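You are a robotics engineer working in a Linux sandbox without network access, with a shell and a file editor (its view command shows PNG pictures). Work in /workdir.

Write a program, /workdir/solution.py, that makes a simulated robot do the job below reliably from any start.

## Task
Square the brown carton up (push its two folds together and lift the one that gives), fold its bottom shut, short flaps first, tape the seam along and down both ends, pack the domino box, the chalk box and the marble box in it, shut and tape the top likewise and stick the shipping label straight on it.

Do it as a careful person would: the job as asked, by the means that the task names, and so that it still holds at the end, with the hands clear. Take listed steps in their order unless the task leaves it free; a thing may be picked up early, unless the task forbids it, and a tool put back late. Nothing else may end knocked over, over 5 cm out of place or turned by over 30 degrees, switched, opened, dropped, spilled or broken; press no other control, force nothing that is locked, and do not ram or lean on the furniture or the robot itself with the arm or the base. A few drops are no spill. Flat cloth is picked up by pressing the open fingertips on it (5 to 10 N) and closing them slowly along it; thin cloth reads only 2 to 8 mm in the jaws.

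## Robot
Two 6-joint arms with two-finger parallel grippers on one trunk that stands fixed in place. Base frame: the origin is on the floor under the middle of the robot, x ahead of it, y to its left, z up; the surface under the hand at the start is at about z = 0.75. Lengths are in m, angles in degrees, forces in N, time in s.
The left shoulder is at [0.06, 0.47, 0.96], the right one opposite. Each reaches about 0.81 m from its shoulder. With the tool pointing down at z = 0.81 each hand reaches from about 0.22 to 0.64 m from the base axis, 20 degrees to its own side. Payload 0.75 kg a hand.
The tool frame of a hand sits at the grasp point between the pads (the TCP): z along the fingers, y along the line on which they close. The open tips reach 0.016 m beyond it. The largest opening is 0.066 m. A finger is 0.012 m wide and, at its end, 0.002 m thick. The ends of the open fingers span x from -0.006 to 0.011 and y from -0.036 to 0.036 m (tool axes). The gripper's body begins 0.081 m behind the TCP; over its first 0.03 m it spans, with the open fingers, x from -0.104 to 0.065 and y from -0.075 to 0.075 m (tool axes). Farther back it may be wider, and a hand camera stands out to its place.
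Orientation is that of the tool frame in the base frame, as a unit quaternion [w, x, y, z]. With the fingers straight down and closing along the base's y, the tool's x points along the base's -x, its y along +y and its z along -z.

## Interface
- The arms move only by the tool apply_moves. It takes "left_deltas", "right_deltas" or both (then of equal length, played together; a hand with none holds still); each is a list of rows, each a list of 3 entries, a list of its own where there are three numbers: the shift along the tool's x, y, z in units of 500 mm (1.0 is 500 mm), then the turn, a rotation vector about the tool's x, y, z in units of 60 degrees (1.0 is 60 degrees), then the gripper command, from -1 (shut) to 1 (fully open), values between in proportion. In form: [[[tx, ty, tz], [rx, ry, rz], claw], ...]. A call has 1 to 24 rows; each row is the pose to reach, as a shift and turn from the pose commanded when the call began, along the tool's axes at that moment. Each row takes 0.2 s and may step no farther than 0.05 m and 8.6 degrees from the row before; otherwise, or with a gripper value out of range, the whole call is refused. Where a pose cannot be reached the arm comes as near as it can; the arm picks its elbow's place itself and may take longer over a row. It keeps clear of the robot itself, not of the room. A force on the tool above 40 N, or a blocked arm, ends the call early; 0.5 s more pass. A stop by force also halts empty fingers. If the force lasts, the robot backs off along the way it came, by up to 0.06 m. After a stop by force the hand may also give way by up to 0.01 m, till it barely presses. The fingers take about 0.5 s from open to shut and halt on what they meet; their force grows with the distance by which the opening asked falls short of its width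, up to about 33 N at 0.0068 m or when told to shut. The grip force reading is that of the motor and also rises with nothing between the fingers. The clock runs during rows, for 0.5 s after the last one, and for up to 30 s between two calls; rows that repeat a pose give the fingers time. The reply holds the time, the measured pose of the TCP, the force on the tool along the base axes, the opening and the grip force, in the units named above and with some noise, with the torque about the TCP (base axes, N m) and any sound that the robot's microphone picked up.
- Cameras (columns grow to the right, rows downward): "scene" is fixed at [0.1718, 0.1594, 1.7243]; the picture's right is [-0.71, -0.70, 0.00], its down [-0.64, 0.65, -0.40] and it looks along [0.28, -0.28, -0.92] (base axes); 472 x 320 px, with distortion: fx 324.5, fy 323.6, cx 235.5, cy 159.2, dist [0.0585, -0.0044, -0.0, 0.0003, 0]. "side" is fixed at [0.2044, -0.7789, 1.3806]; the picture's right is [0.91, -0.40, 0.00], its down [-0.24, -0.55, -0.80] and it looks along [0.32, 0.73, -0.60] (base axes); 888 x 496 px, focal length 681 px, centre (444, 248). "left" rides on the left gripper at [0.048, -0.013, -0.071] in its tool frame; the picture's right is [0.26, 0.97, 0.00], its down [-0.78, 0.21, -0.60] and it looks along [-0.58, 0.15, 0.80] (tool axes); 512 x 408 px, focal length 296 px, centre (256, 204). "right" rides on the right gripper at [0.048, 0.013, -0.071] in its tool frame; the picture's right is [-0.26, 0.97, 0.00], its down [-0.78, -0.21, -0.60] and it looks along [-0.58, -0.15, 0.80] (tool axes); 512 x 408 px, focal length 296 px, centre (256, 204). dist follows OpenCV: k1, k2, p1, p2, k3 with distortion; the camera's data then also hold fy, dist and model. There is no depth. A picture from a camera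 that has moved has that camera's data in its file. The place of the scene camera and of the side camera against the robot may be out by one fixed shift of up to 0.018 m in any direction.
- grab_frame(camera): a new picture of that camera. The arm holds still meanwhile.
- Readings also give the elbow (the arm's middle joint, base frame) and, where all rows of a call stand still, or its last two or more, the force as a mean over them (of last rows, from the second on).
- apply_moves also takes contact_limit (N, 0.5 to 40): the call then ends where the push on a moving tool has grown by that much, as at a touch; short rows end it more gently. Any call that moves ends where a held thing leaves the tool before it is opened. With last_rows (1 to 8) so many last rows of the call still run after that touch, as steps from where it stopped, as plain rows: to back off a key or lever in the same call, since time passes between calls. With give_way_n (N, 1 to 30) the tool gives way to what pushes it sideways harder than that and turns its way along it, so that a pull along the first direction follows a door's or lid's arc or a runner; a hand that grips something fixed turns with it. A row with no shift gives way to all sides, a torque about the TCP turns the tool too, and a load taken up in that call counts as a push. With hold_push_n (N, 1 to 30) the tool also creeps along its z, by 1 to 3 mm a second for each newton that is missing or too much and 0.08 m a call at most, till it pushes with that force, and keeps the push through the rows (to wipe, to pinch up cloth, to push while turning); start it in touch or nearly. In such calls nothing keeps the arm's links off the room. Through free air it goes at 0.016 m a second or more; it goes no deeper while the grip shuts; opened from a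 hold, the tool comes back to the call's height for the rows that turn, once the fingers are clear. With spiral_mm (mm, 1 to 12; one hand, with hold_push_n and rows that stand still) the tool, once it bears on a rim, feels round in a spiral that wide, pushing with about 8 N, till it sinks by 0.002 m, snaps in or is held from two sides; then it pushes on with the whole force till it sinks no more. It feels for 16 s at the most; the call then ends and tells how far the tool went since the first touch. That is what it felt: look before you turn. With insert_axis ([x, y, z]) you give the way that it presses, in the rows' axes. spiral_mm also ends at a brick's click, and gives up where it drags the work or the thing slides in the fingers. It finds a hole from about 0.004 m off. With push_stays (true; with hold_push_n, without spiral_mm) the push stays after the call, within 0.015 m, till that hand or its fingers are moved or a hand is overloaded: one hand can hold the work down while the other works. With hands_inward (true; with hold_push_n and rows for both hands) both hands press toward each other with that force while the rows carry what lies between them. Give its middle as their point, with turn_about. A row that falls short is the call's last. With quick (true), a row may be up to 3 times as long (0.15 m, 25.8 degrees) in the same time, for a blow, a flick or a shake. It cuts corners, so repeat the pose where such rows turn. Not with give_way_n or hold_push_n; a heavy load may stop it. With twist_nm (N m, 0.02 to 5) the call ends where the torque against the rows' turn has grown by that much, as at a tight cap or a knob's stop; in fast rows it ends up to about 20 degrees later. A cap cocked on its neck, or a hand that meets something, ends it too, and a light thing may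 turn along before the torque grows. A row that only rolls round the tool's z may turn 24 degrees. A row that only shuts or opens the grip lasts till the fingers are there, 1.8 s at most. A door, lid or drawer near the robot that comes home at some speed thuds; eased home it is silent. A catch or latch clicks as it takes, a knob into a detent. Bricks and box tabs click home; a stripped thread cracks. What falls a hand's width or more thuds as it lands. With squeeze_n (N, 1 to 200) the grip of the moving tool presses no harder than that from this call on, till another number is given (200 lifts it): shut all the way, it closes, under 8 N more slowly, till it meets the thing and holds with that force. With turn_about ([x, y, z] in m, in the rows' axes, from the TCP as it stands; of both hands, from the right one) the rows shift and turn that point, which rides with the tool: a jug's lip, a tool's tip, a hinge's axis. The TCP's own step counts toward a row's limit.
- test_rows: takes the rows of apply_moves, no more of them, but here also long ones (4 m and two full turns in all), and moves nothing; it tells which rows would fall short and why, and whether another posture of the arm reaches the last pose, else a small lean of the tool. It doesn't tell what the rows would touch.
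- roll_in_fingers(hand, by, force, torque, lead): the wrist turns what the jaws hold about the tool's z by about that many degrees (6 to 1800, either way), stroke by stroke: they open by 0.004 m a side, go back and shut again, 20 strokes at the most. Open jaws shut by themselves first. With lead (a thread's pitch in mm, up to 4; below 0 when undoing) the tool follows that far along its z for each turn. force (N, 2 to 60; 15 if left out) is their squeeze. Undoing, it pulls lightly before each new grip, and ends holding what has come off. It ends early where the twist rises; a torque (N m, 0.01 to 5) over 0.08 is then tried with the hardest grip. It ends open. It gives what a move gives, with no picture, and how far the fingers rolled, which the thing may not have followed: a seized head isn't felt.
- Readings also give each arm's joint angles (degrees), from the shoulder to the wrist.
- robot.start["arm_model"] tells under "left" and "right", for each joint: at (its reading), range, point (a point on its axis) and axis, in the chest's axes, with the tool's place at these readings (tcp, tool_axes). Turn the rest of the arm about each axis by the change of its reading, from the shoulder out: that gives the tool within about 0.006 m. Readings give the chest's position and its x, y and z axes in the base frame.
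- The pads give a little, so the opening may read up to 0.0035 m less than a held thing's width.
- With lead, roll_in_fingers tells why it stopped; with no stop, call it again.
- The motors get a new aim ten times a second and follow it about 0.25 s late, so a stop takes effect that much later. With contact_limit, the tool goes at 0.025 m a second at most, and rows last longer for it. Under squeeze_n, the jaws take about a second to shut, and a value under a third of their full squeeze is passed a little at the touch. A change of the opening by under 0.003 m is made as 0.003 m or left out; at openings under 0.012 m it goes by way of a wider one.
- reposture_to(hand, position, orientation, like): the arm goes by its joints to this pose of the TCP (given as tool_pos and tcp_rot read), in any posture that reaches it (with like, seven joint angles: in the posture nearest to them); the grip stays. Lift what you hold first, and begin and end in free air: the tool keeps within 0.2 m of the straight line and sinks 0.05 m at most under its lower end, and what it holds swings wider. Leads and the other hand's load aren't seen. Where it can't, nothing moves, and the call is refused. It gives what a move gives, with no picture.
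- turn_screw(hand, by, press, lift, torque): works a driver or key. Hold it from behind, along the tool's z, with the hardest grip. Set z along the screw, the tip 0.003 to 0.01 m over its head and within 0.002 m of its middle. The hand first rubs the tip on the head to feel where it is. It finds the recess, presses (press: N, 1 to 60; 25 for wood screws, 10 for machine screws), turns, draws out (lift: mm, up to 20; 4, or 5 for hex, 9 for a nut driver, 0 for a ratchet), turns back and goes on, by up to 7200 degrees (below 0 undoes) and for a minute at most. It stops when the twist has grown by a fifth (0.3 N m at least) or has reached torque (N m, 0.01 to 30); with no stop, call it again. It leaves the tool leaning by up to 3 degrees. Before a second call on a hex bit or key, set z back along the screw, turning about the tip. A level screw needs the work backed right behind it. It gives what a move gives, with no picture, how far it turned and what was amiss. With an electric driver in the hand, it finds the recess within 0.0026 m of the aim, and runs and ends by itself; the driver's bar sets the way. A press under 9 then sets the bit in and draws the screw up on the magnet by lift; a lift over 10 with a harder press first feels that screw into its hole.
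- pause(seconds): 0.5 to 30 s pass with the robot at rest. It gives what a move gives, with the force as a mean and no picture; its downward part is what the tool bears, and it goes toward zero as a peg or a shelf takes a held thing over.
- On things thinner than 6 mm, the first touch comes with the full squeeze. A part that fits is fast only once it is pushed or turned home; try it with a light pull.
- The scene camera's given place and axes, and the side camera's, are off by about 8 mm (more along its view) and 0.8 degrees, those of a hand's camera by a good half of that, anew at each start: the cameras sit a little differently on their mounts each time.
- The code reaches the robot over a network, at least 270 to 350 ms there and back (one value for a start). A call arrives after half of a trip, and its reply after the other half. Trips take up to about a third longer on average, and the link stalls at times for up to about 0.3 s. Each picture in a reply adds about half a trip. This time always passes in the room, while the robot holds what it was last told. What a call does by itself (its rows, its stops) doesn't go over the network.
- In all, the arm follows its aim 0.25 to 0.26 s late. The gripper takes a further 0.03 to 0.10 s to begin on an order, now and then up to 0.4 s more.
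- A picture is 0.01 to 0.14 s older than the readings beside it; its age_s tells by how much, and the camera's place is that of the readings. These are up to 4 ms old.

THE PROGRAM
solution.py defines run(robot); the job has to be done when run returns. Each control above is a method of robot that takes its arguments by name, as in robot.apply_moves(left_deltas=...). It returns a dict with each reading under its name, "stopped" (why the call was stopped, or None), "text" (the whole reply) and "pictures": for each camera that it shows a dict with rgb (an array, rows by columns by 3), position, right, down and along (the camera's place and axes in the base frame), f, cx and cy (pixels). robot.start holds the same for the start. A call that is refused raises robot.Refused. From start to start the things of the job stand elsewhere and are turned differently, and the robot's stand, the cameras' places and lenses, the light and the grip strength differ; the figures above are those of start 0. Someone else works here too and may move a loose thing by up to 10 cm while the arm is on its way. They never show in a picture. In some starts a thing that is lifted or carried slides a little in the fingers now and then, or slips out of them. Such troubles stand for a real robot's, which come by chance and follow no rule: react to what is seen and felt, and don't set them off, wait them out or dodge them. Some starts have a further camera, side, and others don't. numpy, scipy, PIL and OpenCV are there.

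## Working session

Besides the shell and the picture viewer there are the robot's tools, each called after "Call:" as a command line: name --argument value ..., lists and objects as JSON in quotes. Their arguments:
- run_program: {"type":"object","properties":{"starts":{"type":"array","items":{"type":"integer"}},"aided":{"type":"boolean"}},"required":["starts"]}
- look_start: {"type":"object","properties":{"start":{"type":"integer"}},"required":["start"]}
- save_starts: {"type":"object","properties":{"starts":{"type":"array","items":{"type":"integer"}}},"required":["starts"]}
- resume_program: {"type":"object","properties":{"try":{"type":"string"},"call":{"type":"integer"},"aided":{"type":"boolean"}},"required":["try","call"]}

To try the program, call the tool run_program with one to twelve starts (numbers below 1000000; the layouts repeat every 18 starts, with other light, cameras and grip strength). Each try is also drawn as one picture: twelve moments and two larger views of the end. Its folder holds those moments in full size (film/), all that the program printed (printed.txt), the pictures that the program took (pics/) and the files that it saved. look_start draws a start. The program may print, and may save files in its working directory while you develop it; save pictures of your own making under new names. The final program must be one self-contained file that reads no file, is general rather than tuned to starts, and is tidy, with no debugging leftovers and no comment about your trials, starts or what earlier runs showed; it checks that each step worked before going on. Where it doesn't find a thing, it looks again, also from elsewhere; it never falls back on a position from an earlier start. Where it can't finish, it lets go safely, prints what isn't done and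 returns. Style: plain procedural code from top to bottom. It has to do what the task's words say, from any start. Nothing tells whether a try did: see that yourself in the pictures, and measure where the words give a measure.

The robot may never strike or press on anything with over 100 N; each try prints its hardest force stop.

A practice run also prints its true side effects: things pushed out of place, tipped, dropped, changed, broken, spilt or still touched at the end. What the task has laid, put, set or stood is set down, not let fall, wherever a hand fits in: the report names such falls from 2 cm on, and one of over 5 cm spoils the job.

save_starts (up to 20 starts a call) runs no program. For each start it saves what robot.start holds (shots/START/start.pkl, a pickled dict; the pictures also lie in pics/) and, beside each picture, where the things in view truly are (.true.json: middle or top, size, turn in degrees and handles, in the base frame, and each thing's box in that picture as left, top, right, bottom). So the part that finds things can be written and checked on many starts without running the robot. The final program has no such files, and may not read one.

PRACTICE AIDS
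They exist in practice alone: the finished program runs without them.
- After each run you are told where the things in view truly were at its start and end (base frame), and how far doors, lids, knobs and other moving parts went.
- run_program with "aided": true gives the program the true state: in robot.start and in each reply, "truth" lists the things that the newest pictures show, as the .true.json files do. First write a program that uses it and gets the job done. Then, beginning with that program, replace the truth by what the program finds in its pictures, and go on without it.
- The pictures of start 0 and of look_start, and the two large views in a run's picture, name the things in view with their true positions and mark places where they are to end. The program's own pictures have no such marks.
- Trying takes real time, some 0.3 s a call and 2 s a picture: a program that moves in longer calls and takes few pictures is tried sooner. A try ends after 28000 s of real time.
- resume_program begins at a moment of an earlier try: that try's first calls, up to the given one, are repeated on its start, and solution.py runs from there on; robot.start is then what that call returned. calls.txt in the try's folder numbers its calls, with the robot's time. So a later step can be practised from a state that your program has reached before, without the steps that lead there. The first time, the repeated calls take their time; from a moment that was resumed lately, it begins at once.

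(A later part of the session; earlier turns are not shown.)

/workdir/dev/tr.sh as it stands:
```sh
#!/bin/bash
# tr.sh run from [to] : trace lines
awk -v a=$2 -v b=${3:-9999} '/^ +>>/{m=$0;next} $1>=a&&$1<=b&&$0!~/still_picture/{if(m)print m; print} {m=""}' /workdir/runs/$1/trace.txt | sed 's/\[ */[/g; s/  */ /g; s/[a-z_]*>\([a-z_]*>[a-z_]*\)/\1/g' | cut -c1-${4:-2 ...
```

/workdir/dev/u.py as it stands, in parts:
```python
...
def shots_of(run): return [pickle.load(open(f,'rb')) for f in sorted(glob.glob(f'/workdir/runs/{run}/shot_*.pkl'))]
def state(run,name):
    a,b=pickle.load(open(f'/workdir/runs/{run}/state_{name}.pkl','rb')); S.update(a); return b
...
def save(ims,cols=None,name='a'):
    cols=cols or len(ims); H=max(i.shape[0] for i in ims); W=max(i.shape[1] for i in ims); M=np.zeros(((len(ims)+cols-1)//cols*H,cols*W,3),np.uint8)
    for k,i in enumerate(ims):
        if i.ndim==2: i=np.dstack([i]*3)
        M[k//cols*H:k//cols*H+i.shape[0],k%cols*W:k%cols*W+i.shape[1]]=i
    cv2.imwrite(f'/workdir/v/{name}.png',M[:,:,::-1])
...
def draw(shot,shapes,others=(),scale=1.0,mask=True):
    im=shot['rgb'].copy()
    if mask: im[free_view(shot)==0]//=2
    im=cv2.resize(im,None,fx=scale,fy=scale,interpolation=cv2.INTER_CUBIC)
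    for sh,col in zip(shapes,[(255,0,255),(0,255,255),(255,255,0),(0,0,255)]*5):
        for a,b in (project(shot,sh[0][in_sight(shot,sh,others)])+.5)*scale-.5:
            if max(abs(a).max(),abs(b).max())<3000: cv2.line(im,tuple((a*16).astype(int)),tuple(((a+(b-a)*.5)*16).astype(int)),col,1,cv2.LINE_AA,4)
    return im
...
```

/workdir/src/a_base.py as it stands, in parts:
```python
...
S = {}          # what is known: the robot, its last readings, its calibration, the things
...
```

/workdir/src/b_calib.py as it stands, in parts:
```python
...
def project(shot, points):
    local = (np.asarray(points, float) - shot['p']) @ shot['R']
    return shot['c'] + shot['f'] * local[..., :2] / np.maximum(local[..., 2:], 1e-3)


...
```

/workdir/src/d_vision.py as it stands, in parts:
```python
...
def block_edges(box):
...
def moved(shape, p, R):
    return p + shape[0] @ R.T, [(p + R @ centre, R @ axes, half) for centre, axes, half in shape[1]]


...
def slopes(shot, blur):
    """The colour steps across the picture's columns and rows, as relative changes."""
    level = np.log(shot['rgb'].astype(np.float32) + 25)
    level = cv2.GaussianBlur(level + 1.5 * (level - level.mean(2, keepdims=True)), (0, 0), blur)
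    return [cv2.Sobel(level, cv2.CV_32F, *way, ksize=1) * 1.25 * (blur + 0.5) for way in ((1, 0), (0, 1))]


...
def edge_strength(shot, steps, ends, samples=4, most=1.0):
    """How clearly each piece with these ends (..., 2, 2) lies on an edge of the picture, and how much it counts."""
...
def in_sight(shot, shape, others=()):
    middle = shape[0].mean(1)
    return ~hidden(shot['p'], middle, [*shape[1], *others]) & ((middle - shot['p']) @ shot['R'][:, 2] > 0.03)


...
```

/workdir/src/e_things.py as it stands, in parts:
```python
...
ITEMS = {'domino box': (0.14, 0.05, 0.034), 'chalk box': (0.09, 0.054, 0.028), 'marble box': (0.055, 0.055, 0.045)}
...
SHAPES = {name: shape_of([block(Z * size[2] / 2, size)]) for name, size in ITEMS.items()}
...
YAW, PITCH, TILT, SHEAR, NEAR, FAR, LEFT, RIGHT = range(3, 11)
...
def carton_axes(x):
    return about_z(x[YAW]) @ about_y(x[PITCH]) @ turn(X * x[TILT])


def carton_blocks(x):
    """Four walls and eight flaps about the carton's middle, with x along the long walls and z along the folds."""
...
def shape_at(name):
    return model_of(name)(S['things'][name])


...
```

```bash
cd /workdir; bash dev/tr.sh 071_start2 177 320 230
```

```text
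177 t=414 guarded><>see_cartonlook>travel L [322 -24 1128] e[-2 -1 2] F[-5 7 -3] g65.9 | C[380 -156 876] y-24.6 up[0 -90 0] th88 babo=90 fbo=90 lbo=90 rbo=90
180 t=419 guarded><>see_cartonlook>travel R [378 -296 1120] e[3 -3 0] F[1 0 -4] g65.7 | C[380 -156 876] y-24.7 up[0 -90 0] th88 babo=90 fbo=90 lbo=90 rbo=90
183 t=428 guarded><>turn_overtumble>approach>travel L [388 -18 965] e[0 1 -2] F[-7 4 2] g65.9 | C[380 -156 876] y-24.6 up[0 -90 0] th88 babo=90 fbo=90 lbo=90 rbo=90
184 t=432 guarded><>turn_overtumble>approach>travel R [379 -397 868] e[2 1 2] F[0 0 4] g0.0 | C[380 -156 876] y-24.7 up[0 -90 0] th88 babo=90 fbo=90 lbo=90 rbo=90
185 t=434 guarded><>turn_overtumble>approachtravel>reposture | C[380 -156 876] y-24.7 up[0 -90 0] th88 babo=90 fbo=90 lbo=90 rbo=90
186 t=438 guarded><>turn_overtumble>approach>travel R [285 -246 968] e[0 1 -2] F[5 2 -4] g0.0 | C[380 -156 876] y-24.7 up[0 -90 0] th88 babo=90 fbo=90 lbo=90 rbo=90
187 t=439 guarded><>turn_over>tumble L [383 -28 916] e[0 0 -1] F[-6 5 3] g65.9 R [293 -238 923] e[3 0 4] F[-4 -2 3] g0.0 | C[380 -156 876] y-24.7 up[0 -90 0] th88 babo=90 fbo=90 lbo=90 rbo=90
188 t=440 guarded><>turn_over>tumble L [375 -46 918] e[0 0 1] F[-7 7 3] g65.9 R [300 -221 920] e[3 -1 1] F[-3 -3 3] g0.0 | C[380 -156 876] y-24.7 up[0 -90 0] th88 babo=90 fbo=90 lbo=90 rbo=90
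189 t=442 guarded><>turn_over>tumble L [376 -47 917] e[0 -1 0] F[-1 13 4] g65.9 R [301 -220 920] e[4 0 1] F[-6 -12 5] g0.0 | C[381 -157 876] y-24.4 up[0 -90 0] th88 babo=90 fbo=90 lbo=90 rbo=90
190 t=443 guarded><>turn_over>tumble L [374 -46 935] e[-1 0 -2] F[10 0 -6] g66.1 R [300 -219 940] e[3 1 0] F[1 -6 -6] g0.0 | C[379 -156 895] y-24.7 up[0 -89 -1] th88 babo=90 fbo=90 lbo=90 rbo=90
191 t=448 guarded><>turn_overtumble>sweep L [471 -35 949] e[-1 0 1] F[-8 14 4] g66.1 R [470 -227 950] e[0 -2 -3] F[-7 -9 0] g0.0 | C[438 -129 886] y84.1 up[79 -11 0] th88 babo=90 fbo=90 lbo=90 rbo=90
192 t=450 guarded><>turn_over>tumble L [473 -34 932] e[1 0 5] F[-6 14 6] g66.1 R [472 -226 930] e[2 -1 0] F[-2 -9 2] g0.0 | C[431 -128 871] y85.5 up[86 -4 -1] th87 babo=90 fbo=90 lbo=90 rbo=90 rt=4
193 t=452 guarded><>turn_over>tumble L [470 -32 926] e[-2 -1 -1] F[4 -3 -1] g65.9 R [470 -228 929] e[0 0 -2] F[5 0 -2] g0.0 | C[427 -126 863] y86.0 up[87 0 3] th87 babo=90 fbo=90 lbo=90 rbo=90
194 t=453 guarded><>turn_over>tumble L [471 -5 929] e[-1 0 0] F[7 -5 -5] g65.9 R [472 -254 934] e[2 1 1] F[6 0 -4] g0.0 | C[427 -126 864] y86.0 up[87 0 3] th87 babo=90 fbo=90 lbo=90 rbo=90
195 t=454 guarded><>turn_over>tumble L [471 -5 987] e[-1 0 -2] F[0 1 -4] g65.9 R [471 -256 994] e[1 -1 1] F[0 1 -4] g0.0 | C[427 -126 864] y86.0 up[87 0 3] th87 babo=90 fbo=90 lbo=90 rbo=90
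196 t=456 guarded><>turn_oversee_carton>look>travel L [449 104 1012] e[-1 -2 1] F[-1 0 -4] g65.9 | C[427 -126 864] y86.0 up[87 0 3] th87 babo=90 fbo=90 lbo=90 rbo=90
199 t=464 guarded><>turn_oversee_carton>look>travel R [408 -208 1128] e[13 -6 -11] F[0 0 -5] g66.1 | C[427 -126 863] y85.9 up[87 0 3] th87 babo=90 fbo=90 lbo=90
200 t=465 guarded><>turn_oversee_carton>look>travel R [396 -203 1139] e[0 -1 -1] F[0 0 -4] g66.1 | C[427 -126 863] y85.9 up[87 0 3] th87 babo=90 fbo=90 lbo=90
203 t=476 guarded><>turn_overstand_carton>carry_cartonreach_for>travel R [166 13 1050] e[1 1 1] F[0 1 3] g40.0 | C[427 -126 864] y86.0 up[87 0 3] th87 babo=90 fbo=90 lbo=90 rbo=90
204 t=477 guarded><>turn_overstand_carton>carry_cartonreach_for>travel>reposture | C[427 -126 863] y85.9 up[87 0 3] th87 babo=90 fbo=90 lbo=90
205 t=481 guarded><>turn_overstand_carton>carry_cartonreach_for>travel R [269 -115 987] e[0 0 1] F[1 -6 2] g40.0 | C[427 -126 863] y86.0 up[87 0 3] th87 babo=90 fbo=90 lbo=90
208 t=485 guarded><>turn_overstand_carton>carry_carton R [265 -123 986] e[0 1 0] F[1 6 -4] g40.0 | C[427 -126 863] y86.0 up[87 0 3] th87 babo=90 fbo=90 lbo=90
209 t=487 guarded><>turn_overstand_carton>carry_carton R [326 -126 987] e[1 0 1] F[-2 -6 2] g40.0 | C[427 -126 864] y86.0 up[87 0 3] th87 babo=90 fbo=90 lbo=90 rbo=90
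210 t=489 guarded><>turn_overstand_carton>carry_carton>set_grip R [326 -125 987] e[1 1 1] F[-1 -2 2] g2.3 | C[424 -133 869] y85.3 up[88 2 -1] th87 babo=90 fbo=90 lbo=90 rbo=90
211 t=494 guarded><>turn_overstand_carton>carry_carton>carry R [511 -264 916] e[4 -4 6] F[4 -3 13] g2.3 | C[390 -266 808] y1.8 up[-2 88 -1] th87 babo=90 fbo=90 lbo=90 rbo=90
212 t=496 guarded><>turn_overstand_carton>carry_carton>set_grip R [507 -259 909] e[0 1 -1] F[1 1 2] g30.4 | C[389 -266 802] y1.3 up[0 90 0] th87 babo=90 fbo=90 lbo=90 rbo=90
213 t=497 guarded><>turn_overstand_carton>carry_carton R [505 -259 961] e[-2 1 1] F[0 -1 -4] g40.3 | C[389 -266 802] y1.3 up[0 90 0] th87 babo=90 fbo=90 lbo=90
214 t=500 guarded><>turn_overstand_carton>see_cartonlook>travel L [397 -109 1047] e[-1 0 -1] F[-8 10 -2] g65.9 | C[389 -266 802] y1.3 up[0 90 0] th87 babo=90 fbo=90 lbo=90 rbo=90
217 t=505 guarded><>turn_overstand_carton>see_cartonlook>travel R [407 -383 1055] e[1 1 1] F[9 2 1] g66.1 | C[389 -266 802] y1.3 up[0 90 0] th87 babo=90 fbo=90 lbo=90
220 t=513 guarded><>packflare_flaps>approach>travel L [342 -211 983] e[-1 0 -3] F[1 0 2] g0.0 | C[389 -266 802] y1.3 up[0 90 0] th87 babo=90 fbo=90 lbo=90 rbo=90
221 t=516 guarded><>packflare_flaps>approach>travel R [350 -323 983] e[1 -1 1] F[6 0 0] g0.0 | C[389 -266 802] y1.3 up[0 90 0] th87 babo=90 fbo=90 lbo=90 rbo=90
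222 t=518 guarded><>pack>flare_flaps L [341 -211 946] e[-1 -1 0] F[1 -2 2] g0.0 R [350 -323 944] e[1 -1 2] F[1 -1 4] g0.0 | C[389 -266 802] y1.3 up[0 90 0] th87 babo=90 fbo=90 lbo=90 rbo=90
223 t=522 guarded><>packflare_flaps>sweep L [340 -136 909] e[-1 -1 10] F[0 -5 6] g0.0 R [352 -399 897] e[1 -1 1] F[3 2 8] g0.0 | C[390 -265 802] y1.2 up[0 90 0] th87 babo=90 bat=-58 fbo=90 ft=-66 rbo=90
224 t=524 guarded><>packflare_flaps>sweep L [341 -168 935] e[-1 0 0] F[-3 8 2] g0.0 R [351 -365 933] e[1 -1 1] F[1 -2 -4] g0.0 | C[391 -266 802] y1.6 up[0 90 0] th87 babo=90 bat=-27 fbo=90 ft=-32 lbo=90 rbo=90
225 t=526 guarded><>pack>flare_flaps L [340 -169 983] e[-1 -1 -1] F[-1 0 -3] g0.0 R [350 -365 977] e[0 0 -3] F[1 0 -5] g0.0 | C[391 -266 802] y1.6 up[0 90 0] th87 babo=90 bat=-27 fbo=90 ft=-32 lbo=90 rbo=90
226 t=531 guarded><>packsee_carton>look>travel L [314 -145 1050] e[0 0 0] F[0 0 -4] g66.1 | C[391 -266 802] y1.6 up[0 90 0] th87 babo=90 bat=-27 fbo=90 ft=-32 lbo=90 rbo=90
229 t=536 guarded><>packsee_carton>look>travel R [387 -388 1053] e[-2 1 -1] F[0 1 -4] g65.7 | C[391 -266 802] y1.6 up[0 90 0] th87 bat=-27 fbo=90 ft=-32 rbo=90
232 t=546 guarded><>packhand_over>pick_boxreach_for>travel L [327 124 867] e[2 -1 1] F[6 -7 -2] g66.1 | C[391 -266 802] y1.6 up[0 90 0] th87 bat=-27 fbo=90 ft=-32
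235 t=549 guarded><>packhand_over>pick_box L [324 125 827] e[0 0 1] F[1 -1 2] g66.1 | C[391 -266 802] y1.6 up[0 90 0] th87 bat=-27 fbo=90 ft=-32
236 t=551 guarded><>packhand_over>pick_box L [325 124 797] e[1 -1 1] F[1 -1 2] g66.1 | C[391 -266 802] y1.6 up[0 90 0] th87 bat=-27 fbo=90 ft=-32
237 t=553 guarded><>packhand_over>pick_box>set_grip L [324 124 795] e[0 -1 0] F[2 0 4] g49.5 | C[391 -266 802] y1.6 up[0 90 0] th87 bat=-27 fbo=90 ft=-32
238 t=558 guarded><>packhand_over>pick_box>carry L [297 -39 862] e[-1 1 -3] F[-4 10 -3] g49.3 | C[391 -266 802] y1.6 up[0 90 0] th87 babo=90 bat=-27 ft=-32 lbo=90 rbo=90
239 t=560 guarded><>packhand_over>set_box L [297 -41 863] e[-1 -1 -2] F[4 -8 -3] g49.3 | C[391 -266 802] y1.6 up[0 90 0] th87 babo=90 bat=-27 ft=-32 lbo=90 rbo=90
240 t=562 guarded><>packhand_over>set_box L [298 -39 789] e[0 1 0] F[1 0 8] g49.5 | C[391 -266 802] y1.6 up[0 90 0] th87 babo=90 bat=-27 fbo=90 ft=-32 rbo=90
241 t=564 guarded><>packhand_over>set_box>set_grip L [298 -40 788] e[0 0 -2] F[0 0 0] g61.6 | C[391 -266 802] y1.6 up[0 90 0] th87 babo=90 bat=-27 fbo=90 ft=-32 rbo=90
242 t=566 guarded><>packhand_over>set_box L [296 -41 865] e[-2 -1 1] F[0 0 -3] g61.6 | C[391 -266 802] y1.6 up[0 90 0] th87 babo=90 bat=-27 ft=-32 lbo=90 rbo=90
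243 t=572 guarded><>packstow>pick_boxreach_for>make_roompark>travel L [280 368 1006] e[2 -1 0] F[4 -3 1] g61.6 | C[391 -266 802] y1.6 up[0 90 0] th87 bat=-27 fbo=90 ft=-32 rbo=90
244 t=576 guarded><>packstow>pick_boxreach_for>travel R [297 -39 860] e[-1 1 0] F[-3 -7 1] g65.7 | C[391 -266 802] y1.6 up[0 90 0] th87 babo=90 bat=-27 fbo=90 lbo=90 rbo=90
247 t=579 guarded><>packstow>pick_box R [298 -36 820] e[0 1 0] F[1 2 2] g65.7 | C[391 -266 802] y1.6 up[0 90 0] th87 babo=90 bat=-27 fbo=90 lbo=90 rbo=90
248 t=580 guarded><>packstow>pick_box R [297 -38 788] e[-1 0 -1] F[0 0 2] g65.7 | C[391 -266 802] y1.6 up[0 90 0] th87 babo=90 bat=-27 fbo=90 lbo=90 rbo=90
249 t=583 guarded><>packstow>pick_box>set_grip R [296 -39 788] e[-2 -1 -2] F[-2 -5 1] g49.5 | C[391 -266 802] y1.6 up[0 90 0] th87 babo=90 bat=-27 fbo=90 lbo=90 rbo=90
250 t=588 guarded><>packstow>pick_box>carry R [337 -149 983] e[-42 118 -3] F[6 8 -1] g49.5 | C[391 -266 802] y1.6 up[0 90 0] th87 babo=90 bat=-27 fbo=90 ft=-32 lbo=90 rbo=90
251 t=592 guarded><>packstow>pick_box>carry R [380 -267 985] e[1 0 -1] F[7 5 -1] g49.5 | C[391 -266 802] y1.6 up[0 90 0] th87 babo=90 bat=-27 fbo=90 ft=-32 lbo=90 rbo=90
254 t=596 guarded><>packstow>set_box R [375 -269 985] e[1 -1 -1] F[7 4 -1] g49.5 | C[391 -266 802] y1.6 up[0 90 0] th87 babo=90 bat=-27 fbo=90 ft=-32 lbo=90 rbo=90
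255 t=598 guarded><>packstow>set_box R [373 -267 871] e[0 0 0] F[0 0 1] g49.5 | C[391 -266 802] y1.6 up[0 90 0] th87 babo=90 bat=-27 fbo=90 ft=-32 lbo=90 rbo=90
256 t=600 guarded><>packstow>set_box R [361 -268 861] e[0 0 0] F[8 4 -4] g49.5 | C[388 -267 802] y1.2 up[0 90 0] th87 babo=90 bat=-27 fbo=90 ft=-32 lbo=90 rbo=90
257 t=603 guarded><>packstow>set_box R [361 -268 797] e[0 1 0] F[0 0 1] g49.5 | C[387 -267 802] y1.1 up[0 90 0] th87 babo=90 bat=-27 fbo=90 ft=-32 lbo=90 rbo=90
258 t=604 guarded><>packstow>set_box>set_grip R [361 -267 797] e[0 1 0] F[2 1 2] g61.6 | C[387 -267 802] y1.1 up[0 90 0] th87 babo=90 bat=-27 fbo=90 ft=-32 lbo=90 rbo=90
259 t=606 guarded><>packstow>set_box R [361 -268 861] e[1 0 0] F[0 0 -4] g61.6 | C[387 -267 802] y1.1 up[0 90 0] th87 babo=90 bat=-27 fbo=90 ft=-32 lbo=90 rbo=90
260 t=607 guarded><>packstow>set_box R [374 -269 871] e[0 -1 0] F[-7 -3 0] g61.6 | C[387 -267 802] y1.1 up[0 90 0] th87 babo=90 bat=-27 fbo=90 ft=-32 lbo=90 rbo=90
261 t=609 guarded><>packstow>set_box R [375 -268 987] e[1 0 1] F[0 1 -4] g61.6 | C[387 -267 802] y1.1 up[0 90 0] th87 babo=90 bat=-27 fbo=90 ft=-32 lbo=90 rbo=90
264 t=617 guarded><>packhand_over>pick_boxreach_for>travel L [414 99 862] e[-1 1 2] F[-6 7 0] g66.1 | C[387 -267 802] y1.2 up[0 90 0] th87 bat=-27 ft=-32 rbo=90
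267 t=620 guarded><>packhand_over>pick_box L [415 97 822] e[0 -2 1] F[2 -1 3] g66.1 | C[387 -267 802] y1.2 up[0 90 0] th87 bat=-27 ft=-32 rbo=90
268 t=622 guarded><>packhand_over>pick_box L [414 98 790] e[0 -1 0] F[1 0 3] g66.1 | C[387 -267 802] y1.2 up[0 90 0] th87 bat=-27 ft=-32 rbo=90
269 t=624 guarded><>packhand_over>pick_box>set_grip L [414 98 790] e[-1 0 -1] F[0 1 3] g53.6 | C[387 -267 802] y1.2 up[0 90 0] th87 bat=-27 ft=-32 rbo=90
270 t=630 guarded><>packhand_over>pick_box>carry L [271 -38 857] e[-1 1 -2] F[-5 11 -1] g53.6 | C[387 -267 802] y1.2 up[0 90 0] th87 babo=90 bat=-27 fbo=90 ft=-32 rbo=90
271 t=631 guarded><>packhand_over>set_box L [272 -39 858] e[0 0 -1] F[-4 12 -1] g53.6 | C[387 -267 802] y1.2 up[0 90 0] th87 babo=90 bat=-27 fbo=90 ft=-32 rbo=90
272 t=634 guarded><>packhand_over>set_box L [271 -39 783] e[-1 0 -1] F[0 -2 0] g53.6 | C[387 -267 802] y1.2 up[0 90 0] th87 babo=90 bat=-27 fbo=90 ft=-32 rbo=90
273 t=636 guarded><>packhand_over>set_box>set_grip L [271 -40 782] e[-1 -1 -1] F[2 -4 -1] g64.6 | C[387 -267 802] y1.2 up[0 90 0] th87 babo=90 bat=-27 fbo=90 ft=-32 rbo=90
274 t=637 guarded><>packhand_over>set_box L [270 -39 860] e[-1 0 1] F[-1 0 -4] g64.6 | C[387 -267 802] y1.2 up[0 90 0] th87 babo=90 bat=-27 fbo=90 ft=-32 rbo=90
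275 t=641 guarded><>packstow>pick_boxreach_for>make_roompark>travel L [279 366 1007] e[1 -2 1] F[4 -3 2] g64.6 | C[387 -267 802] y1.2 up[0 90 0] th87 babo=90 bat=-27 fbo=90 ft=-32 rbo=90
276 t=644 guarded><>packstow>pick_boxreach_for>travel R [272 -40 854] e[0 -1 0] F[-3 -6 1] g66.1 | C[387 -267 802] y1.1 up[0 90 0] th87 babo=90 bat=-27 fbo=90 lbo=90 rbo=90
279 t=648 guarded><>packstow>pick_box R [272 -40 813] e[1 0 0] F[2 2 3] g66.1 | C[387 -267 802] y1.1 up[0 90 0] th87 babo=90 bat=-27 fbo=90 lbo=90 rbo=90
280 t=649 guarded><>packstow>pick_box R [271 -40 783] e[0 0 -1] F[1 1 2] g66.1 | C[387 -267 802] y1.2 up[0 90 0] th87 babo=90 bat=-27 fbo=90 lbo=90 rbo=90
281 t=652 guarded><>packstow>pick_box>set_grip R [269 -40 782] e[-2 0 -2] F[-1 -1 3] g53.6 | C[387 -267 802] y1.2 up[0 90 0] th87 babo=90 bat=-27 fbo=90 lbo=90 rbo=90
282 t=657 guarded><>packstow>pick_box>carry R [372 -269 978] e[2 -1 -1] F[8 5 0] g53.6 | C[387 -267 802] y1.1 up[0 90 0] th87 babo=90 bat=-27 fbo=90 ft=-32 lbo=90 rbo=90
285 t=662 guarded><>packstow>still_theresee_carton>look>travel L [304 -90 1009] e[-4 0 0] F[-5 7 0] g64.6 | C[387 -267 802] y1.1 up[0 90 0] th87 babo=90 bat=-27 fbo=90 ft=-32 lbo=90 rbo=90
 > ['heard: thud'] [[58, 24, 82, 50, 34, 36], [-1, -9, 106, 28, 93, -19]]
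288 t=668 guarded><>packstow>still_theresee_carton>look>travel R [339 -381 1055] e[0 0 2] F[1 1 2] g65.7 | C[387 -268 802] y1.3 up[0 90 0] th87 babo=90 bat=-27 fbo=90 ft=-32 rbo=90
291 t=674 guarded><>packstow>set_box R [375 -269 978] e[1 0 0] F[-4 -2 -1] g29.9 | C[387 -268 802] y1.3 up[0 90 0] th87 babo=90 bat=-27 fbo=90 ft=-32 lbo=90 rbo=90
292 t=677 guarded><>packstow>set_box R [374 -268 865] e[0 1 1] F[2 0 2] g0.0 | C[387 -268 802] y1.3 up[0 90 0] th87 babo=90 bat=-27 fbo=90 ft=-32 lbo=90 rbo=90
293 t=679 guarded><>packstow>set_box R [359 -269 855] e[0 0 2] F[6 3 -2] g0.0 | C[387 -268 802] y1.3 up[0 90 0] th87 babo=90 bat=-27 fbo=90 ft=-32 lbo=90 rbo=90
 > ['stopped in row 5 (right hand): the force on the tool passed its limit at 40 N (the readings are from after the stop); the commanded pose is now the measured one'] [[59, 25, 81, 50, 34, 36], [34, 15, 117, 0, 47, 33]]
294 t=681 guarded><>packstow>set_box R [362 -266 838] e[3 3 14] F[1 0 7] g0.0 | C[387 -268 802] y1.3 up[0 90 0] th87 babo=90 bat=-27 fbo=90 ft=-32 lbo=90 rbo=90
295 t=682 guarded><>packstow>set_boxsync>reposture | C[387 -268 802] y1.3 up[0 90 0] th87 babo=90 bat=-27 fbo=90 ft=-32 lbo=90 rbo=90
296 t=683 guarded><>packstow>set_boxsync>reposture | C[387 -268 802] y1.3 up[0 90 0] th87 babo=90 bat=-27 fbo=90 ft=-32 lbo=90 rbo=90
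297 t=685 guarded><>packstow>set_box>set_grip R [362 -265 839] e[0 1 1] F[2 2 2] g65.3 | C[387 -268 802] y1.3 up[0 90 0] th87 babo=90 bat=-27 fbo=90 ft=-32 lbo=90 rbo=90
298 t=686 guarded><>packstow>set_box R [359 -268 855] e[-1 2 2] F[-1 -1 -4] g65.5 | C[387 -268 802] y1.3 up[0 90 0] th87 babo=90 bat=-27 fbo=90 ft=-32 lbo=90 rbo=90
299 t=687 guarded><>packstow>set_box R [374 -268 865] e[-1 1 2] F[-5 -2 1] g65.5 | C[387 -268 802] y1.3 up[0 90 0] th87 babo=90 bat=-27 fbo=90 ft=-32 lbo=90 rbo=90
300 t=689 guarded><>packstow>set_box R [374 -270 978] e[0 -1 0] F[0 0 -3] g65.5 | C[387 -268 802] y1.3 up[0 90 0] th87 babo=90 bat=-27 fbo=90 ft=-32 lbo=90 rbo=90
303 t=697 guarded><>packstow>still_therefind>look>travel L [281 -142 980] e[-3 25 -34] F[-4 12 -2] g64.6 | C[387 -268 802] y1.3 up[0 90 0] th87 babo=90 bat=-27 fbo=90 ft=-32 lbo=90 rbo=90
304 t=700 guarded><>packstow>still_therefind>look>travel L [284 -166 1013] e[0 1 -1] F[-2 12 -1] g64.6 | C[387 -268 802] y1.3 up[0 90 0] th87 babo=90 bat=-27 fbo=90 ft=-32 lbo=90 rbo=90
307 t=707 guarded><>packstow>still_therefind>look>travel L [323 -185 878] e[0 1 -1] F[-2 11 2] g64.6 | C[387 -268 802] y1.3 up[0 90 0] th87 babo=90 bat=-27 fbo=90 ft=-32 lbo=90 rbo=90
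```

View /workdir/runs/071_start2/film.png

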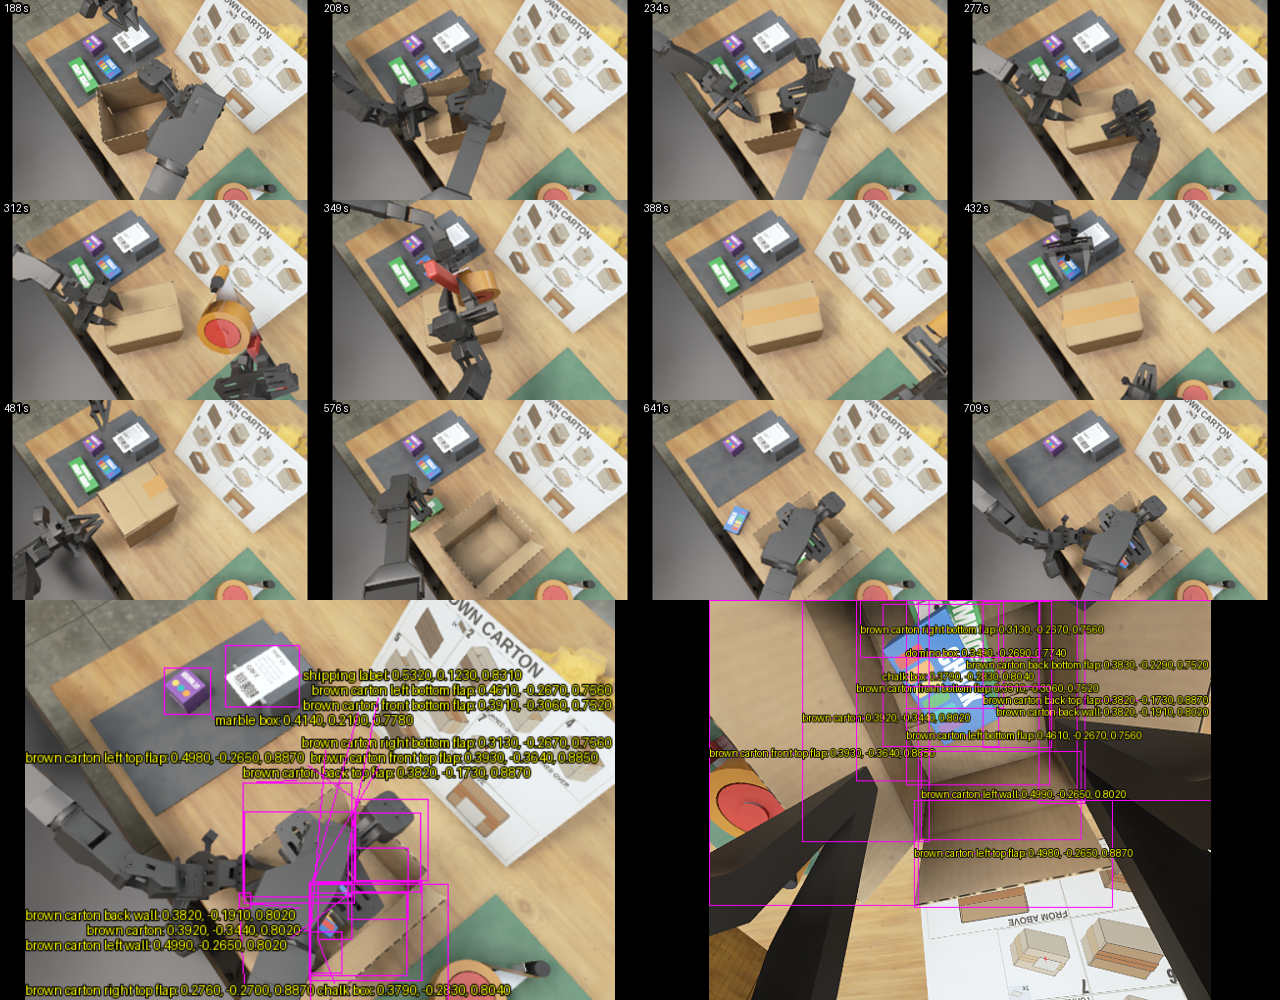

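```bash
cd /workdir && cat > dev/t.py <<'E'
exec(open('/workdir/dev/u.py').read())
state('071_start2','over')
sh={s['n']:s for s in shots_of('071_start2')}
print(sorted(sh))
ims=[]
for n in (234,246,253,263,278,284):
    s=sh[n]; S['things']=s['things']; 
    names=[k for k in S['things'] if k in ITEMS or k=='carton']
    ims.append(draw(s,[shape_at(k) for k in names]))
    print(n,{k:np.round(S['things'][k][:4]*[1000,1000,1000,1]).tolist() for k in names},{k:(v['centre'],v['yaw']) for k,v in s['truth'].items() if k in ITEMS})
save(ims,3)
E
python dev/t.py
```

```text
[179, 182, 198, 202, 207, 216, 219, 228, 231, 234, 246, 253, 263, 266, 278, 284, 287, 290, 302, 306, 309]
234 {'domino box': [325.0, 127.0, 760.0, 86.0], 'chalk box': [415.0, 101.0, 760.0, 93.0], 'marble box': [421.0, 211.0, 761.0, 7.0], 'carton': [397.0, -267.0, 807.0, 1.0]} {'domino box': ([0.317, 0.127, 0.773], -94.0), 'chalk box': ([0.407, 0.101, 0.77], -87.0), 'marble box': ([0.414, 0.21, 0.778], -83.0)}
246 {'domino box': [300.0, -40.0, 754.0, 0.0], 'chalk box': [415.0, 101.0, 760.0, 93.0], 'marble box': [421.0, 211.0, 761.0, 7.0], 'carton': [397.0, -267.0, 807.0, 1.0]} {'domino box': ([0.292, -0.039, 0.767], 180.0), 'chalk box': ([0.407, 0.101, 0.77], -87.0), 'marble box': ([0.414, 0.21, 0.778], -83.0)}
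253 {'domino box': [377.0, -267.0, 950.0, 1.0], 'chalk box': [415.0, 101.0, 760.0, 93.0], 'marble box': [421.0, 211.0, 761.0, 7.0], 'carton': [397.0, -267.0, 807.0, 1.0]} {'domino box': ([0.368, -0.267, 0.964], 1.0), 'chalk box': ([0.407, 0.101, 0.77], -87.0), 'marble box': ([0.414, 0.21, 0.778], -83.0)}
263 {'domino box': [358.0, -269.0, 761.0, 4.0], 'chalk box': [415.0, 101.0, 760.0, 93.0], 'marble box': [421.0, 211.0, 761.0, 7.0], 'carton': [391.0, -267.0, 807.0, 4.0]} {'domino box': ([0.347, -0.268, 0.774], 3.0), 'chalk box': ([0.407, 0.101, 0.77], -87.0), 'marble box': ([0.414, 0.21, 0.778], -83.0)}
278 {'domino box': [355.0, -270.0, 761.0, 4.0], 'chalk box': [270.0, -40.0, 754.0, 30.0], 'marble box': [421.0, 211.0, 761.0, 7.0], 'carton': [391.0, -267.0, 807.0, 4.0]} {'domino box': ([0.347, -0.268, 0.774], 3.0), 'chalk box': ([0.26, -0.04, 0.764], 30.0), 'marble box': ([0.414, 0.21, 0.778], -83.0)}
284 {'domino box': [355.0, -270.0, 761.0, 4.0], 'chalk box': [368.0, -268.0, 950.0, 4.0], 'marble box': [421.0, 211.0, 761.0, 7.0], 'carton': [391.0, -267.0, 807.0, 4.0]} {'domino box': ([0.347, -0.268, 0.774], 3.0), 'chalk box': ([0.365, -0.268, 0.96], 4.0), 'marble box': ([0.414, 0.21, 0.778], -83.0)}
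```

View /workdir/v/a.png

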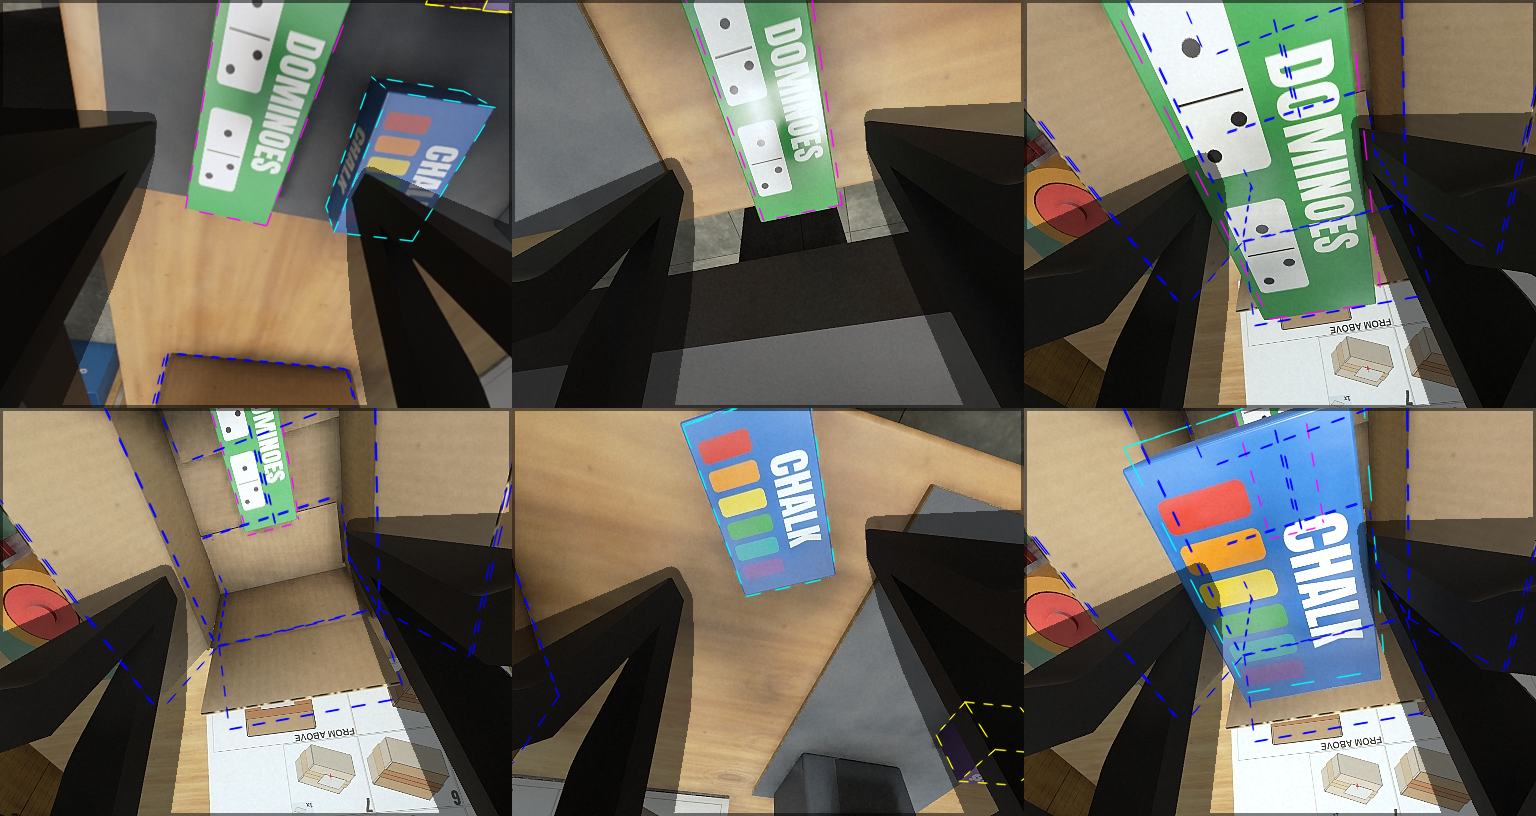

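```bash
cd /workdir && cat > dev/t.py <<'E'
exec(open('/workdir/dev/u.py').read())
state('071_start2','over')
sh={s['n']:s for s in shots_of('071_start2')}
x=S['things']['carton'].copy(); ims=[]
def curve(shots,x,k,angles):
    steps, scores = [slopes(shot, 1.6) for shot in shots], []
    for angle in angles:
        blocks = moved((np.zeros(3), carton_blocks(np.r_[x[:k], angle, x[k + 1:]])), x[:3], carton_axes(x))[1]
        shape = block_edges(blocks[k - NEAR + 4]), blocks
        found = [edge_strength(shot, step, project(shot, shape[0][in_sight(shot, shape)])) for shot, step in zip(shots, steps)]
        scores.append([(strength - 0.6 * seen).sum() for strength, seen in found])
    return np.array(scores)
a=np.arange(-45,30,3); print(a); print(np.round(curve([sh[216],sh[219]],x,FAR,a)).T.astype(int))
for n in (216,219): ims.append(draw(sh[n],[shape_at('carton')]))
S['things']=sh[179]['things']
ims.append((np.clip(S['bare'][::-1,::-1]*3000,0,255)).astype(np.uint8))
for n in (179,182): ims.append(draw(sh[n],[]))
ims.append(draw(sh[231],[]))
save(ims,3)
E
python dev/t.py
```

```text
[-45 -42 -39 -36 -33 -30 -27 -24 -21 -18 -15 -12  -9  -6  -3   0   3   6   9  12  15  18  21  24  27]
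[[ 1  1  1  1  1  1  2  2  2  2  3  1  2  2  2  2  2  2  0  0  0  1  2  1  1]
 [ 3  7 12 17 18 15 10  6  2 -1  0  1  1  2  9 11  9  8  8  6  6  5  5  5  7]]
```

View /workdir/v/a.png

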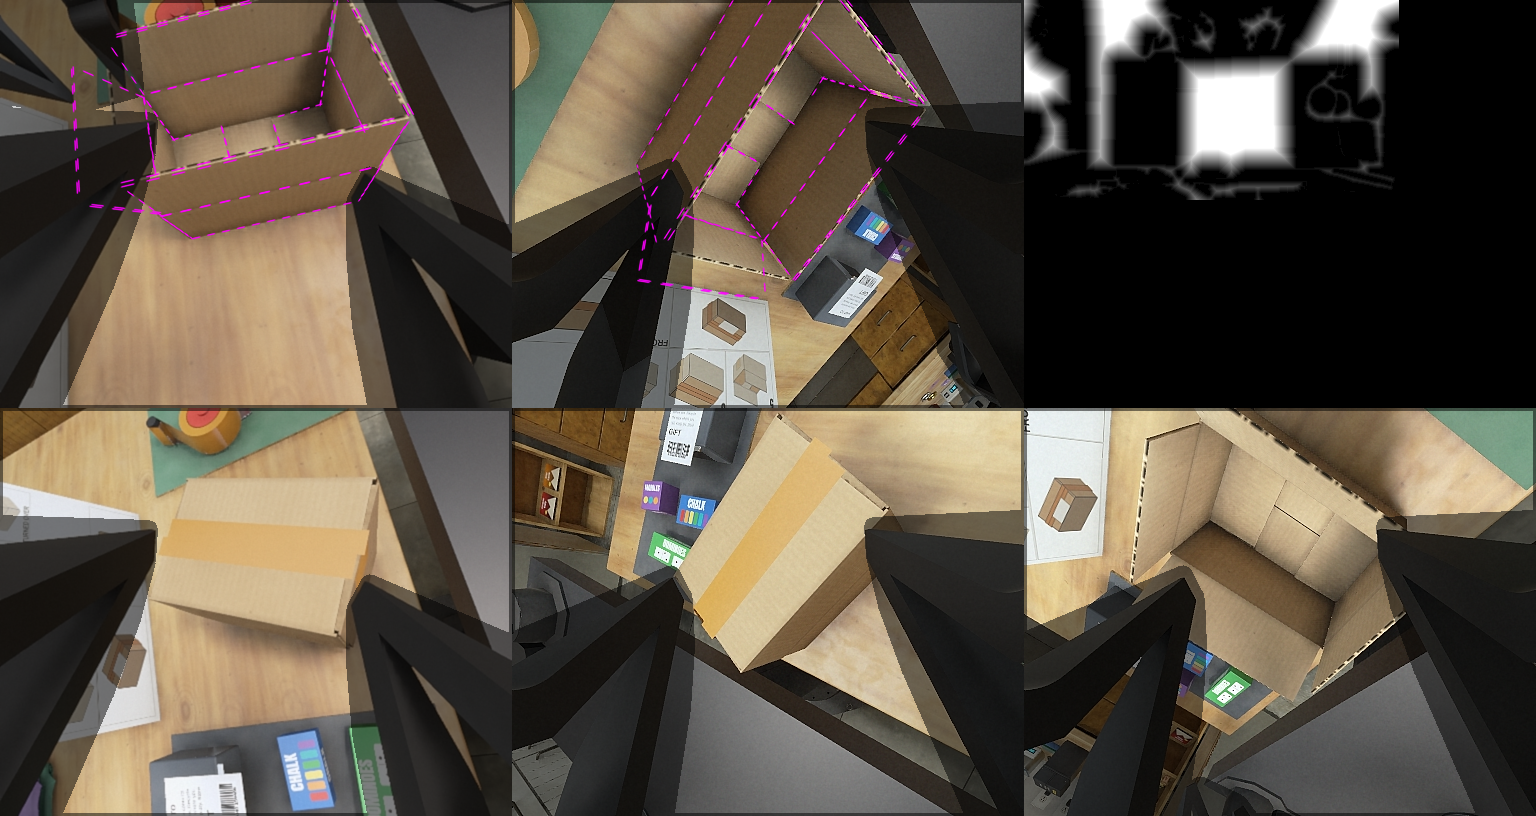

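```bash
cd /workdir && cat > dev/t.py <<'E'
exec(open('/workdir/dev/u.py').read())
ims=[]
for run,m,n in (('070_start2','gun',142),('064_start2','gun',128)):
    state(run,m); s=pickle.load(open(f'/workdir/runs/{run}/shot_{n}.pkl','rb'))
    p,R=s['tool']; hp,hR=S['right']['held']; s['masks']=s['masks'][:5]; s.pop('free',None)
    ims.append(draw(s,[moved(SHAPES['gun'],p+R@hp,R@hR)],scale=1.5))
    g=s['truth']['red tape gun']; print(g)
save(ims,2)
E
python dev/t.py; bash dev/tr.sh 070_start2 129 176 260 | sed 's/C\[.*G/G/'
```

```text
{'name': 'red tape gun', 'centre': [0.513, -0.35, 1.205], 'size': [0.307, 0.125, 0.058], 'yaw': 102.0, 'tilt': 92, 'foot_top_z': [1.047, 1.364], 'handles': [[0.504, -0.344, 1.3]]}
{'name': 'red tape gun', 'centre': [0.549, -0.497, 1.236], 'size': [0.307, 0.125, 0.058], 'yaw': 25.0, 'tilt': 95, 'foot_top_z': [1.078, 1.393], 'handles': [[0.541, -0.484, 1.329]]}
129 t=290 reach_for>travel R [442 -407 961] e[57 158 77] F[0 1 4] g50.0 | C[380 -157 876] y-24.7 up[0 -90 0] th88 babo=90 fbo=90 lbo=90 rbo=90
130 t=293 reach_for>travel R [385 -566 886] e[0 -1 2] F[2 -1 4] g50.0 | C[380 -157 876] y-24.7 up[0 -90 0] th88 babo=90 fbo=90 lbo=90 rbo=90
133 t=296 take_gun R [384 -565 885] e[0 -1 0] F[-2 0 2] g50.0 | C[380 -157 876] y-24.7 up[0 -90 0] th88 babo=90 fbo=90 lbo=90 rbo=90
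134 t=299 take_gun R [385 -563 787] e[1 1 2] F[1 -1 3] g50.0 | G piv-0 inp0 tool[179 34 2] carton[-325 -305 -91]
135 t=300 take_gun>set_grip R [386 -564 787] e[1 0 2] F[1 0 12] g21.8 | G piv0 inp1 tool[178 33 3] carton[-325 -306 -91]
136 t=305 take_gun R [430 -543 893] e[0 0 -3] F[-2 2 -2] g21.8 | G piv0 inp1 tool[181 42 -1] carton[-329 -332 -108]
137 t=307 take_gun R [413 -537 1012] e[1 0 3] F[5 -3 -9] g21.8 | G piv0 inp1 tool[180 41 0] carton[-332 -331 43]
138 t=312 take_gun R [504 -426 1105] e[-44 44 -105] F[1 0 -8] g21.8 | G piv1 inp0 tool[185 29 1] carton[-160 -57 332]
139 t=316 take_gun R [549 -469 1213] e[0 1 2] F[2 0 -8] g21.8 | G piv1 inp-0 tool[190 34 0] carton[-213 -216 154]
140 t=318 take_gun>reposture | G piv1 inp-0 tool[189 34 -2] carton[-304 -177 253]
141 t=321 take_gun R [509 -342 1256] e[0 0 2] F[7 0 -1] g21.8 | G piv1 inp0 tool[190 39 0] carton[-146 -95 193]
143 t=323 lay_tape R [591 -233 1194] e[-1 -1 3] F[-9 0 -7] g21.8 | G piv1 inp0 tool[190 40 3] carton[-152 11 137]
144 t=326 lay_tape R [592 -231 1057] e[1 1 2] F[1 0 0] g21.8 | G piv1 inp0 tool[191 42 2] carton[-138 14 6]
145 t=328 lay_tape R [579 -227 1057] e[-2 0 2] F[13 -2 -6] g22.7 | G piv1 inp-5 tool[195 23 3] carton[-128 12 4]
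146 t=331 lay_tape R [578 -223 1111] e[-3 4 3] F[2 -1 -7] g23.0 | G piv1 inp-6 tool[196 20 3] carton[-122 15 59]
147 t=332 lay_tape R [573 -219 1126] e[-4 6 0] F[1 0 -9] g21.8 | G piv2 inp0 tool[193 41 4] carton[-96 16 83]
148 t=335 lay_tape R [545 -212 1126] e[2 0 0] F[10 2 -4] g21.8 | G piv2 inp1 tool[192 43 3] carton[-92 14 71]
149 t=337 lay_tape R [533 -207 1126] e[2 0 -1] F[8 1 1] g21.8 | G piv1 inp0 tool[192 42 3] carton[-96 13 65]
 > ['heard: rip, rip, rip, rip'] [[69, 35, 70, -16, 31, 22], [29, -8, 125, -62, -46, 32]]
150 t=342 lay_tape R [386 -150 1132] e[1 -1 -2] F[6 2 3] g21.8 | G piv1 inp0 tool[188 42 0] carton[-30 7 65]
151 t=345 lay_tape>lift_off L [326 -63 1001] e[0 -1 0] F[3 -9 0] g43.7 | G piv1 inp0 tool[188 43 2] carton[-28 8 65]
152 t=348 press>approach>travel L [413 -90 994] e[0 1 -1] F[-9 9 -1] g0.0 | G piv1 inp0 tool[188 43 2] carton[-28 8 65]
153 t=349 press>set_on L [413 -90 959] e[0 2 2] F[2 -1 2] g0.0 | G piv1 inp0 tool[188 43 2] carton[-28 8 65]
154 t=350 press>set_on L [414 -90 951] e[0 2 2] F[3 -2 3] g0.0 | G piv1 inp-0 tool[189 41 3] carton[-30 8 65]
155 t=352 press>set_on L [413 -90 951] e[0 2 1] F[-1 1 17] g0.0 | G piv1 inp0 tool[188 43 2] carton[-27 7 65]
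 > ['heard: rip, rip'] [[45, 48, 53, 57, 57, -81], [63, -17, 140, -10, -32, -35]]
156 t=357 lay_tape R [237 -90 1099] e[2 -2 -4] F[4 4 4] g22.0 | G piv1 inp-3 tool[187 30 -1] carton[52 3 65]
 > ['heard: rip, rip'] [[45, 48, 53, 57, 57, -81], [84, -13, 141, 25, -40, -73]]
157 t=360 lay_tape R [161 -60 1074] e[1 -2 -6] F[0 -5 2] g22.1 | G piv1 inp-3 tool[187 28 1] carton[106 5 64]
158 t=362 lay_tape R [146 -51 1085] e[0 1 4] F[0 -6 -4] g21.8 | G piv0 inp0 tool[185 39 -1] carton[130 9 69]
159 t=364 lay_tape R [147 -52 1063] e[0 1 5] F[1 0 1] g21.8 | G piv0 inp-0 tool[185 38 -1] carton[126 9 49]
 > ['heard: rip'] [[46, 48, 53, 57, 57, -81], [85, -9, 142, 25, -46, -77]]
160 t=365 lay_tape R [156 -55 1061] e[3 0 2] F[-5 5 -4] g23.8 | G piv0 inp9 tool[179 68 -2] carton[126 7 35]
 > ['heard: rip'] [[45, 48, 53, 58, 57, -81], [85, 0, 145, 21, -58, -72]]
161 t=368 lay_tape R [156 -56 1016] e[3 -1 3] F[-4 3 2] g23.9 | G piv1 inp10 tool[177 72 -1] carton[127 8 -12]
162 t=370 lay_tape R [172 -61 1023] e[5 0 -2] F[-2 8 -10] g24.1 | G piv1 inp11 tool[177 73 -3] carton[127 6 -16]
 > ['heard: snap'] [[45, 48, 53, 58, 57, -81], [78, -6, 145, 13, -50, -58]]
163 t=372 lay_tape R [183 -66 1038] e[0 0 1] F[-5 7 -8] g24.1 | G piv-0 inp10 tool[178 73 -4] carton[129 6 -10]
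164 t=375 lay_tape R [187 -67 1061] e[-1 2 0] F[-1 2 -11] g22.7 | G piv1 inp5 tool[187 58 -1] carton[167 10 -6]
165 t=377 lay_tape>lift_off L [451 3 1050] e[1 1 0] F[0 -1 -3] g0.0 | G piv1 inp5 tool[187 57 1] carton[166 12 -4]
166 t=379 lay_tape R [223 -79 1184] e[2 3 -2] F[1 2 -9] g22.1 | G piv1 inp3 tool[190 50 2] carton[138 12 115]
167 t=383 park>travel L [280 367 1006] e[2 -1 0] F[6 -3 1] g0.0 | G piv1 inp3 tool[190 50 1] carton[137 12 117]
168 t=388 put_gun_back R [546 -470 1324] e[-2 0 3] F[-7 0 -9] g21.8 | G piv1 inp1 tool[193 39 -1] carton[-298 -175 257]
169 t=390 put_gun_back>reposture | G piv1 inp1 tool[197 37 0] carton[-209 -215 140]
170 t=396 put_gun_back R [484 -395 1103] e[16 -19 -21] F[6 1 -3] g21.8 | G piv4 inp0 tool[188 32 9] carton[-254 -114 391]
171 t=398 put_gun_back R [469 -376 1126] e[1 0 2] F[6 1 -4] g21.8 | G piv3 inp-0 tool[187 35 8] carton[-335 -213 325]
172 t=401 put_gun_back R [413 -536 1012] e[1 1 3] F[-4 4 -4] g21.8 | G piv4 inp0 tool[188 39 10] carton[-340 -321 44]
173 t=403 put_gun_back R [431 -543 898] e[1 0 2] F[-4 4 0] g21.8 | G piv3 inp1 tool[188 41 7] carton[-341 -323 -99]
174 t=407 put_gun_back R [386 -562 787] e[2 2 2] F[3 2 2] g21.8 | G piv0 inp-1 tool[186 28 3] carton[-328 -296 -92]
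175 t=409 put_gun_back>set_grip R [386 -565 787] e[2 -1 2] F[1 1 0] g49.7 | G piv0 inp-1 tool[186 25 3] carton[-328 -296 -91]
176 t=410 put_gun_back R [385 -564 883] e[0 0 -1] F[0 0 -4] g49.7 | C[380 -156 876] y-24.6 up[0 -90 0] th88 fbo=90 lbo=90 rbo=90
```

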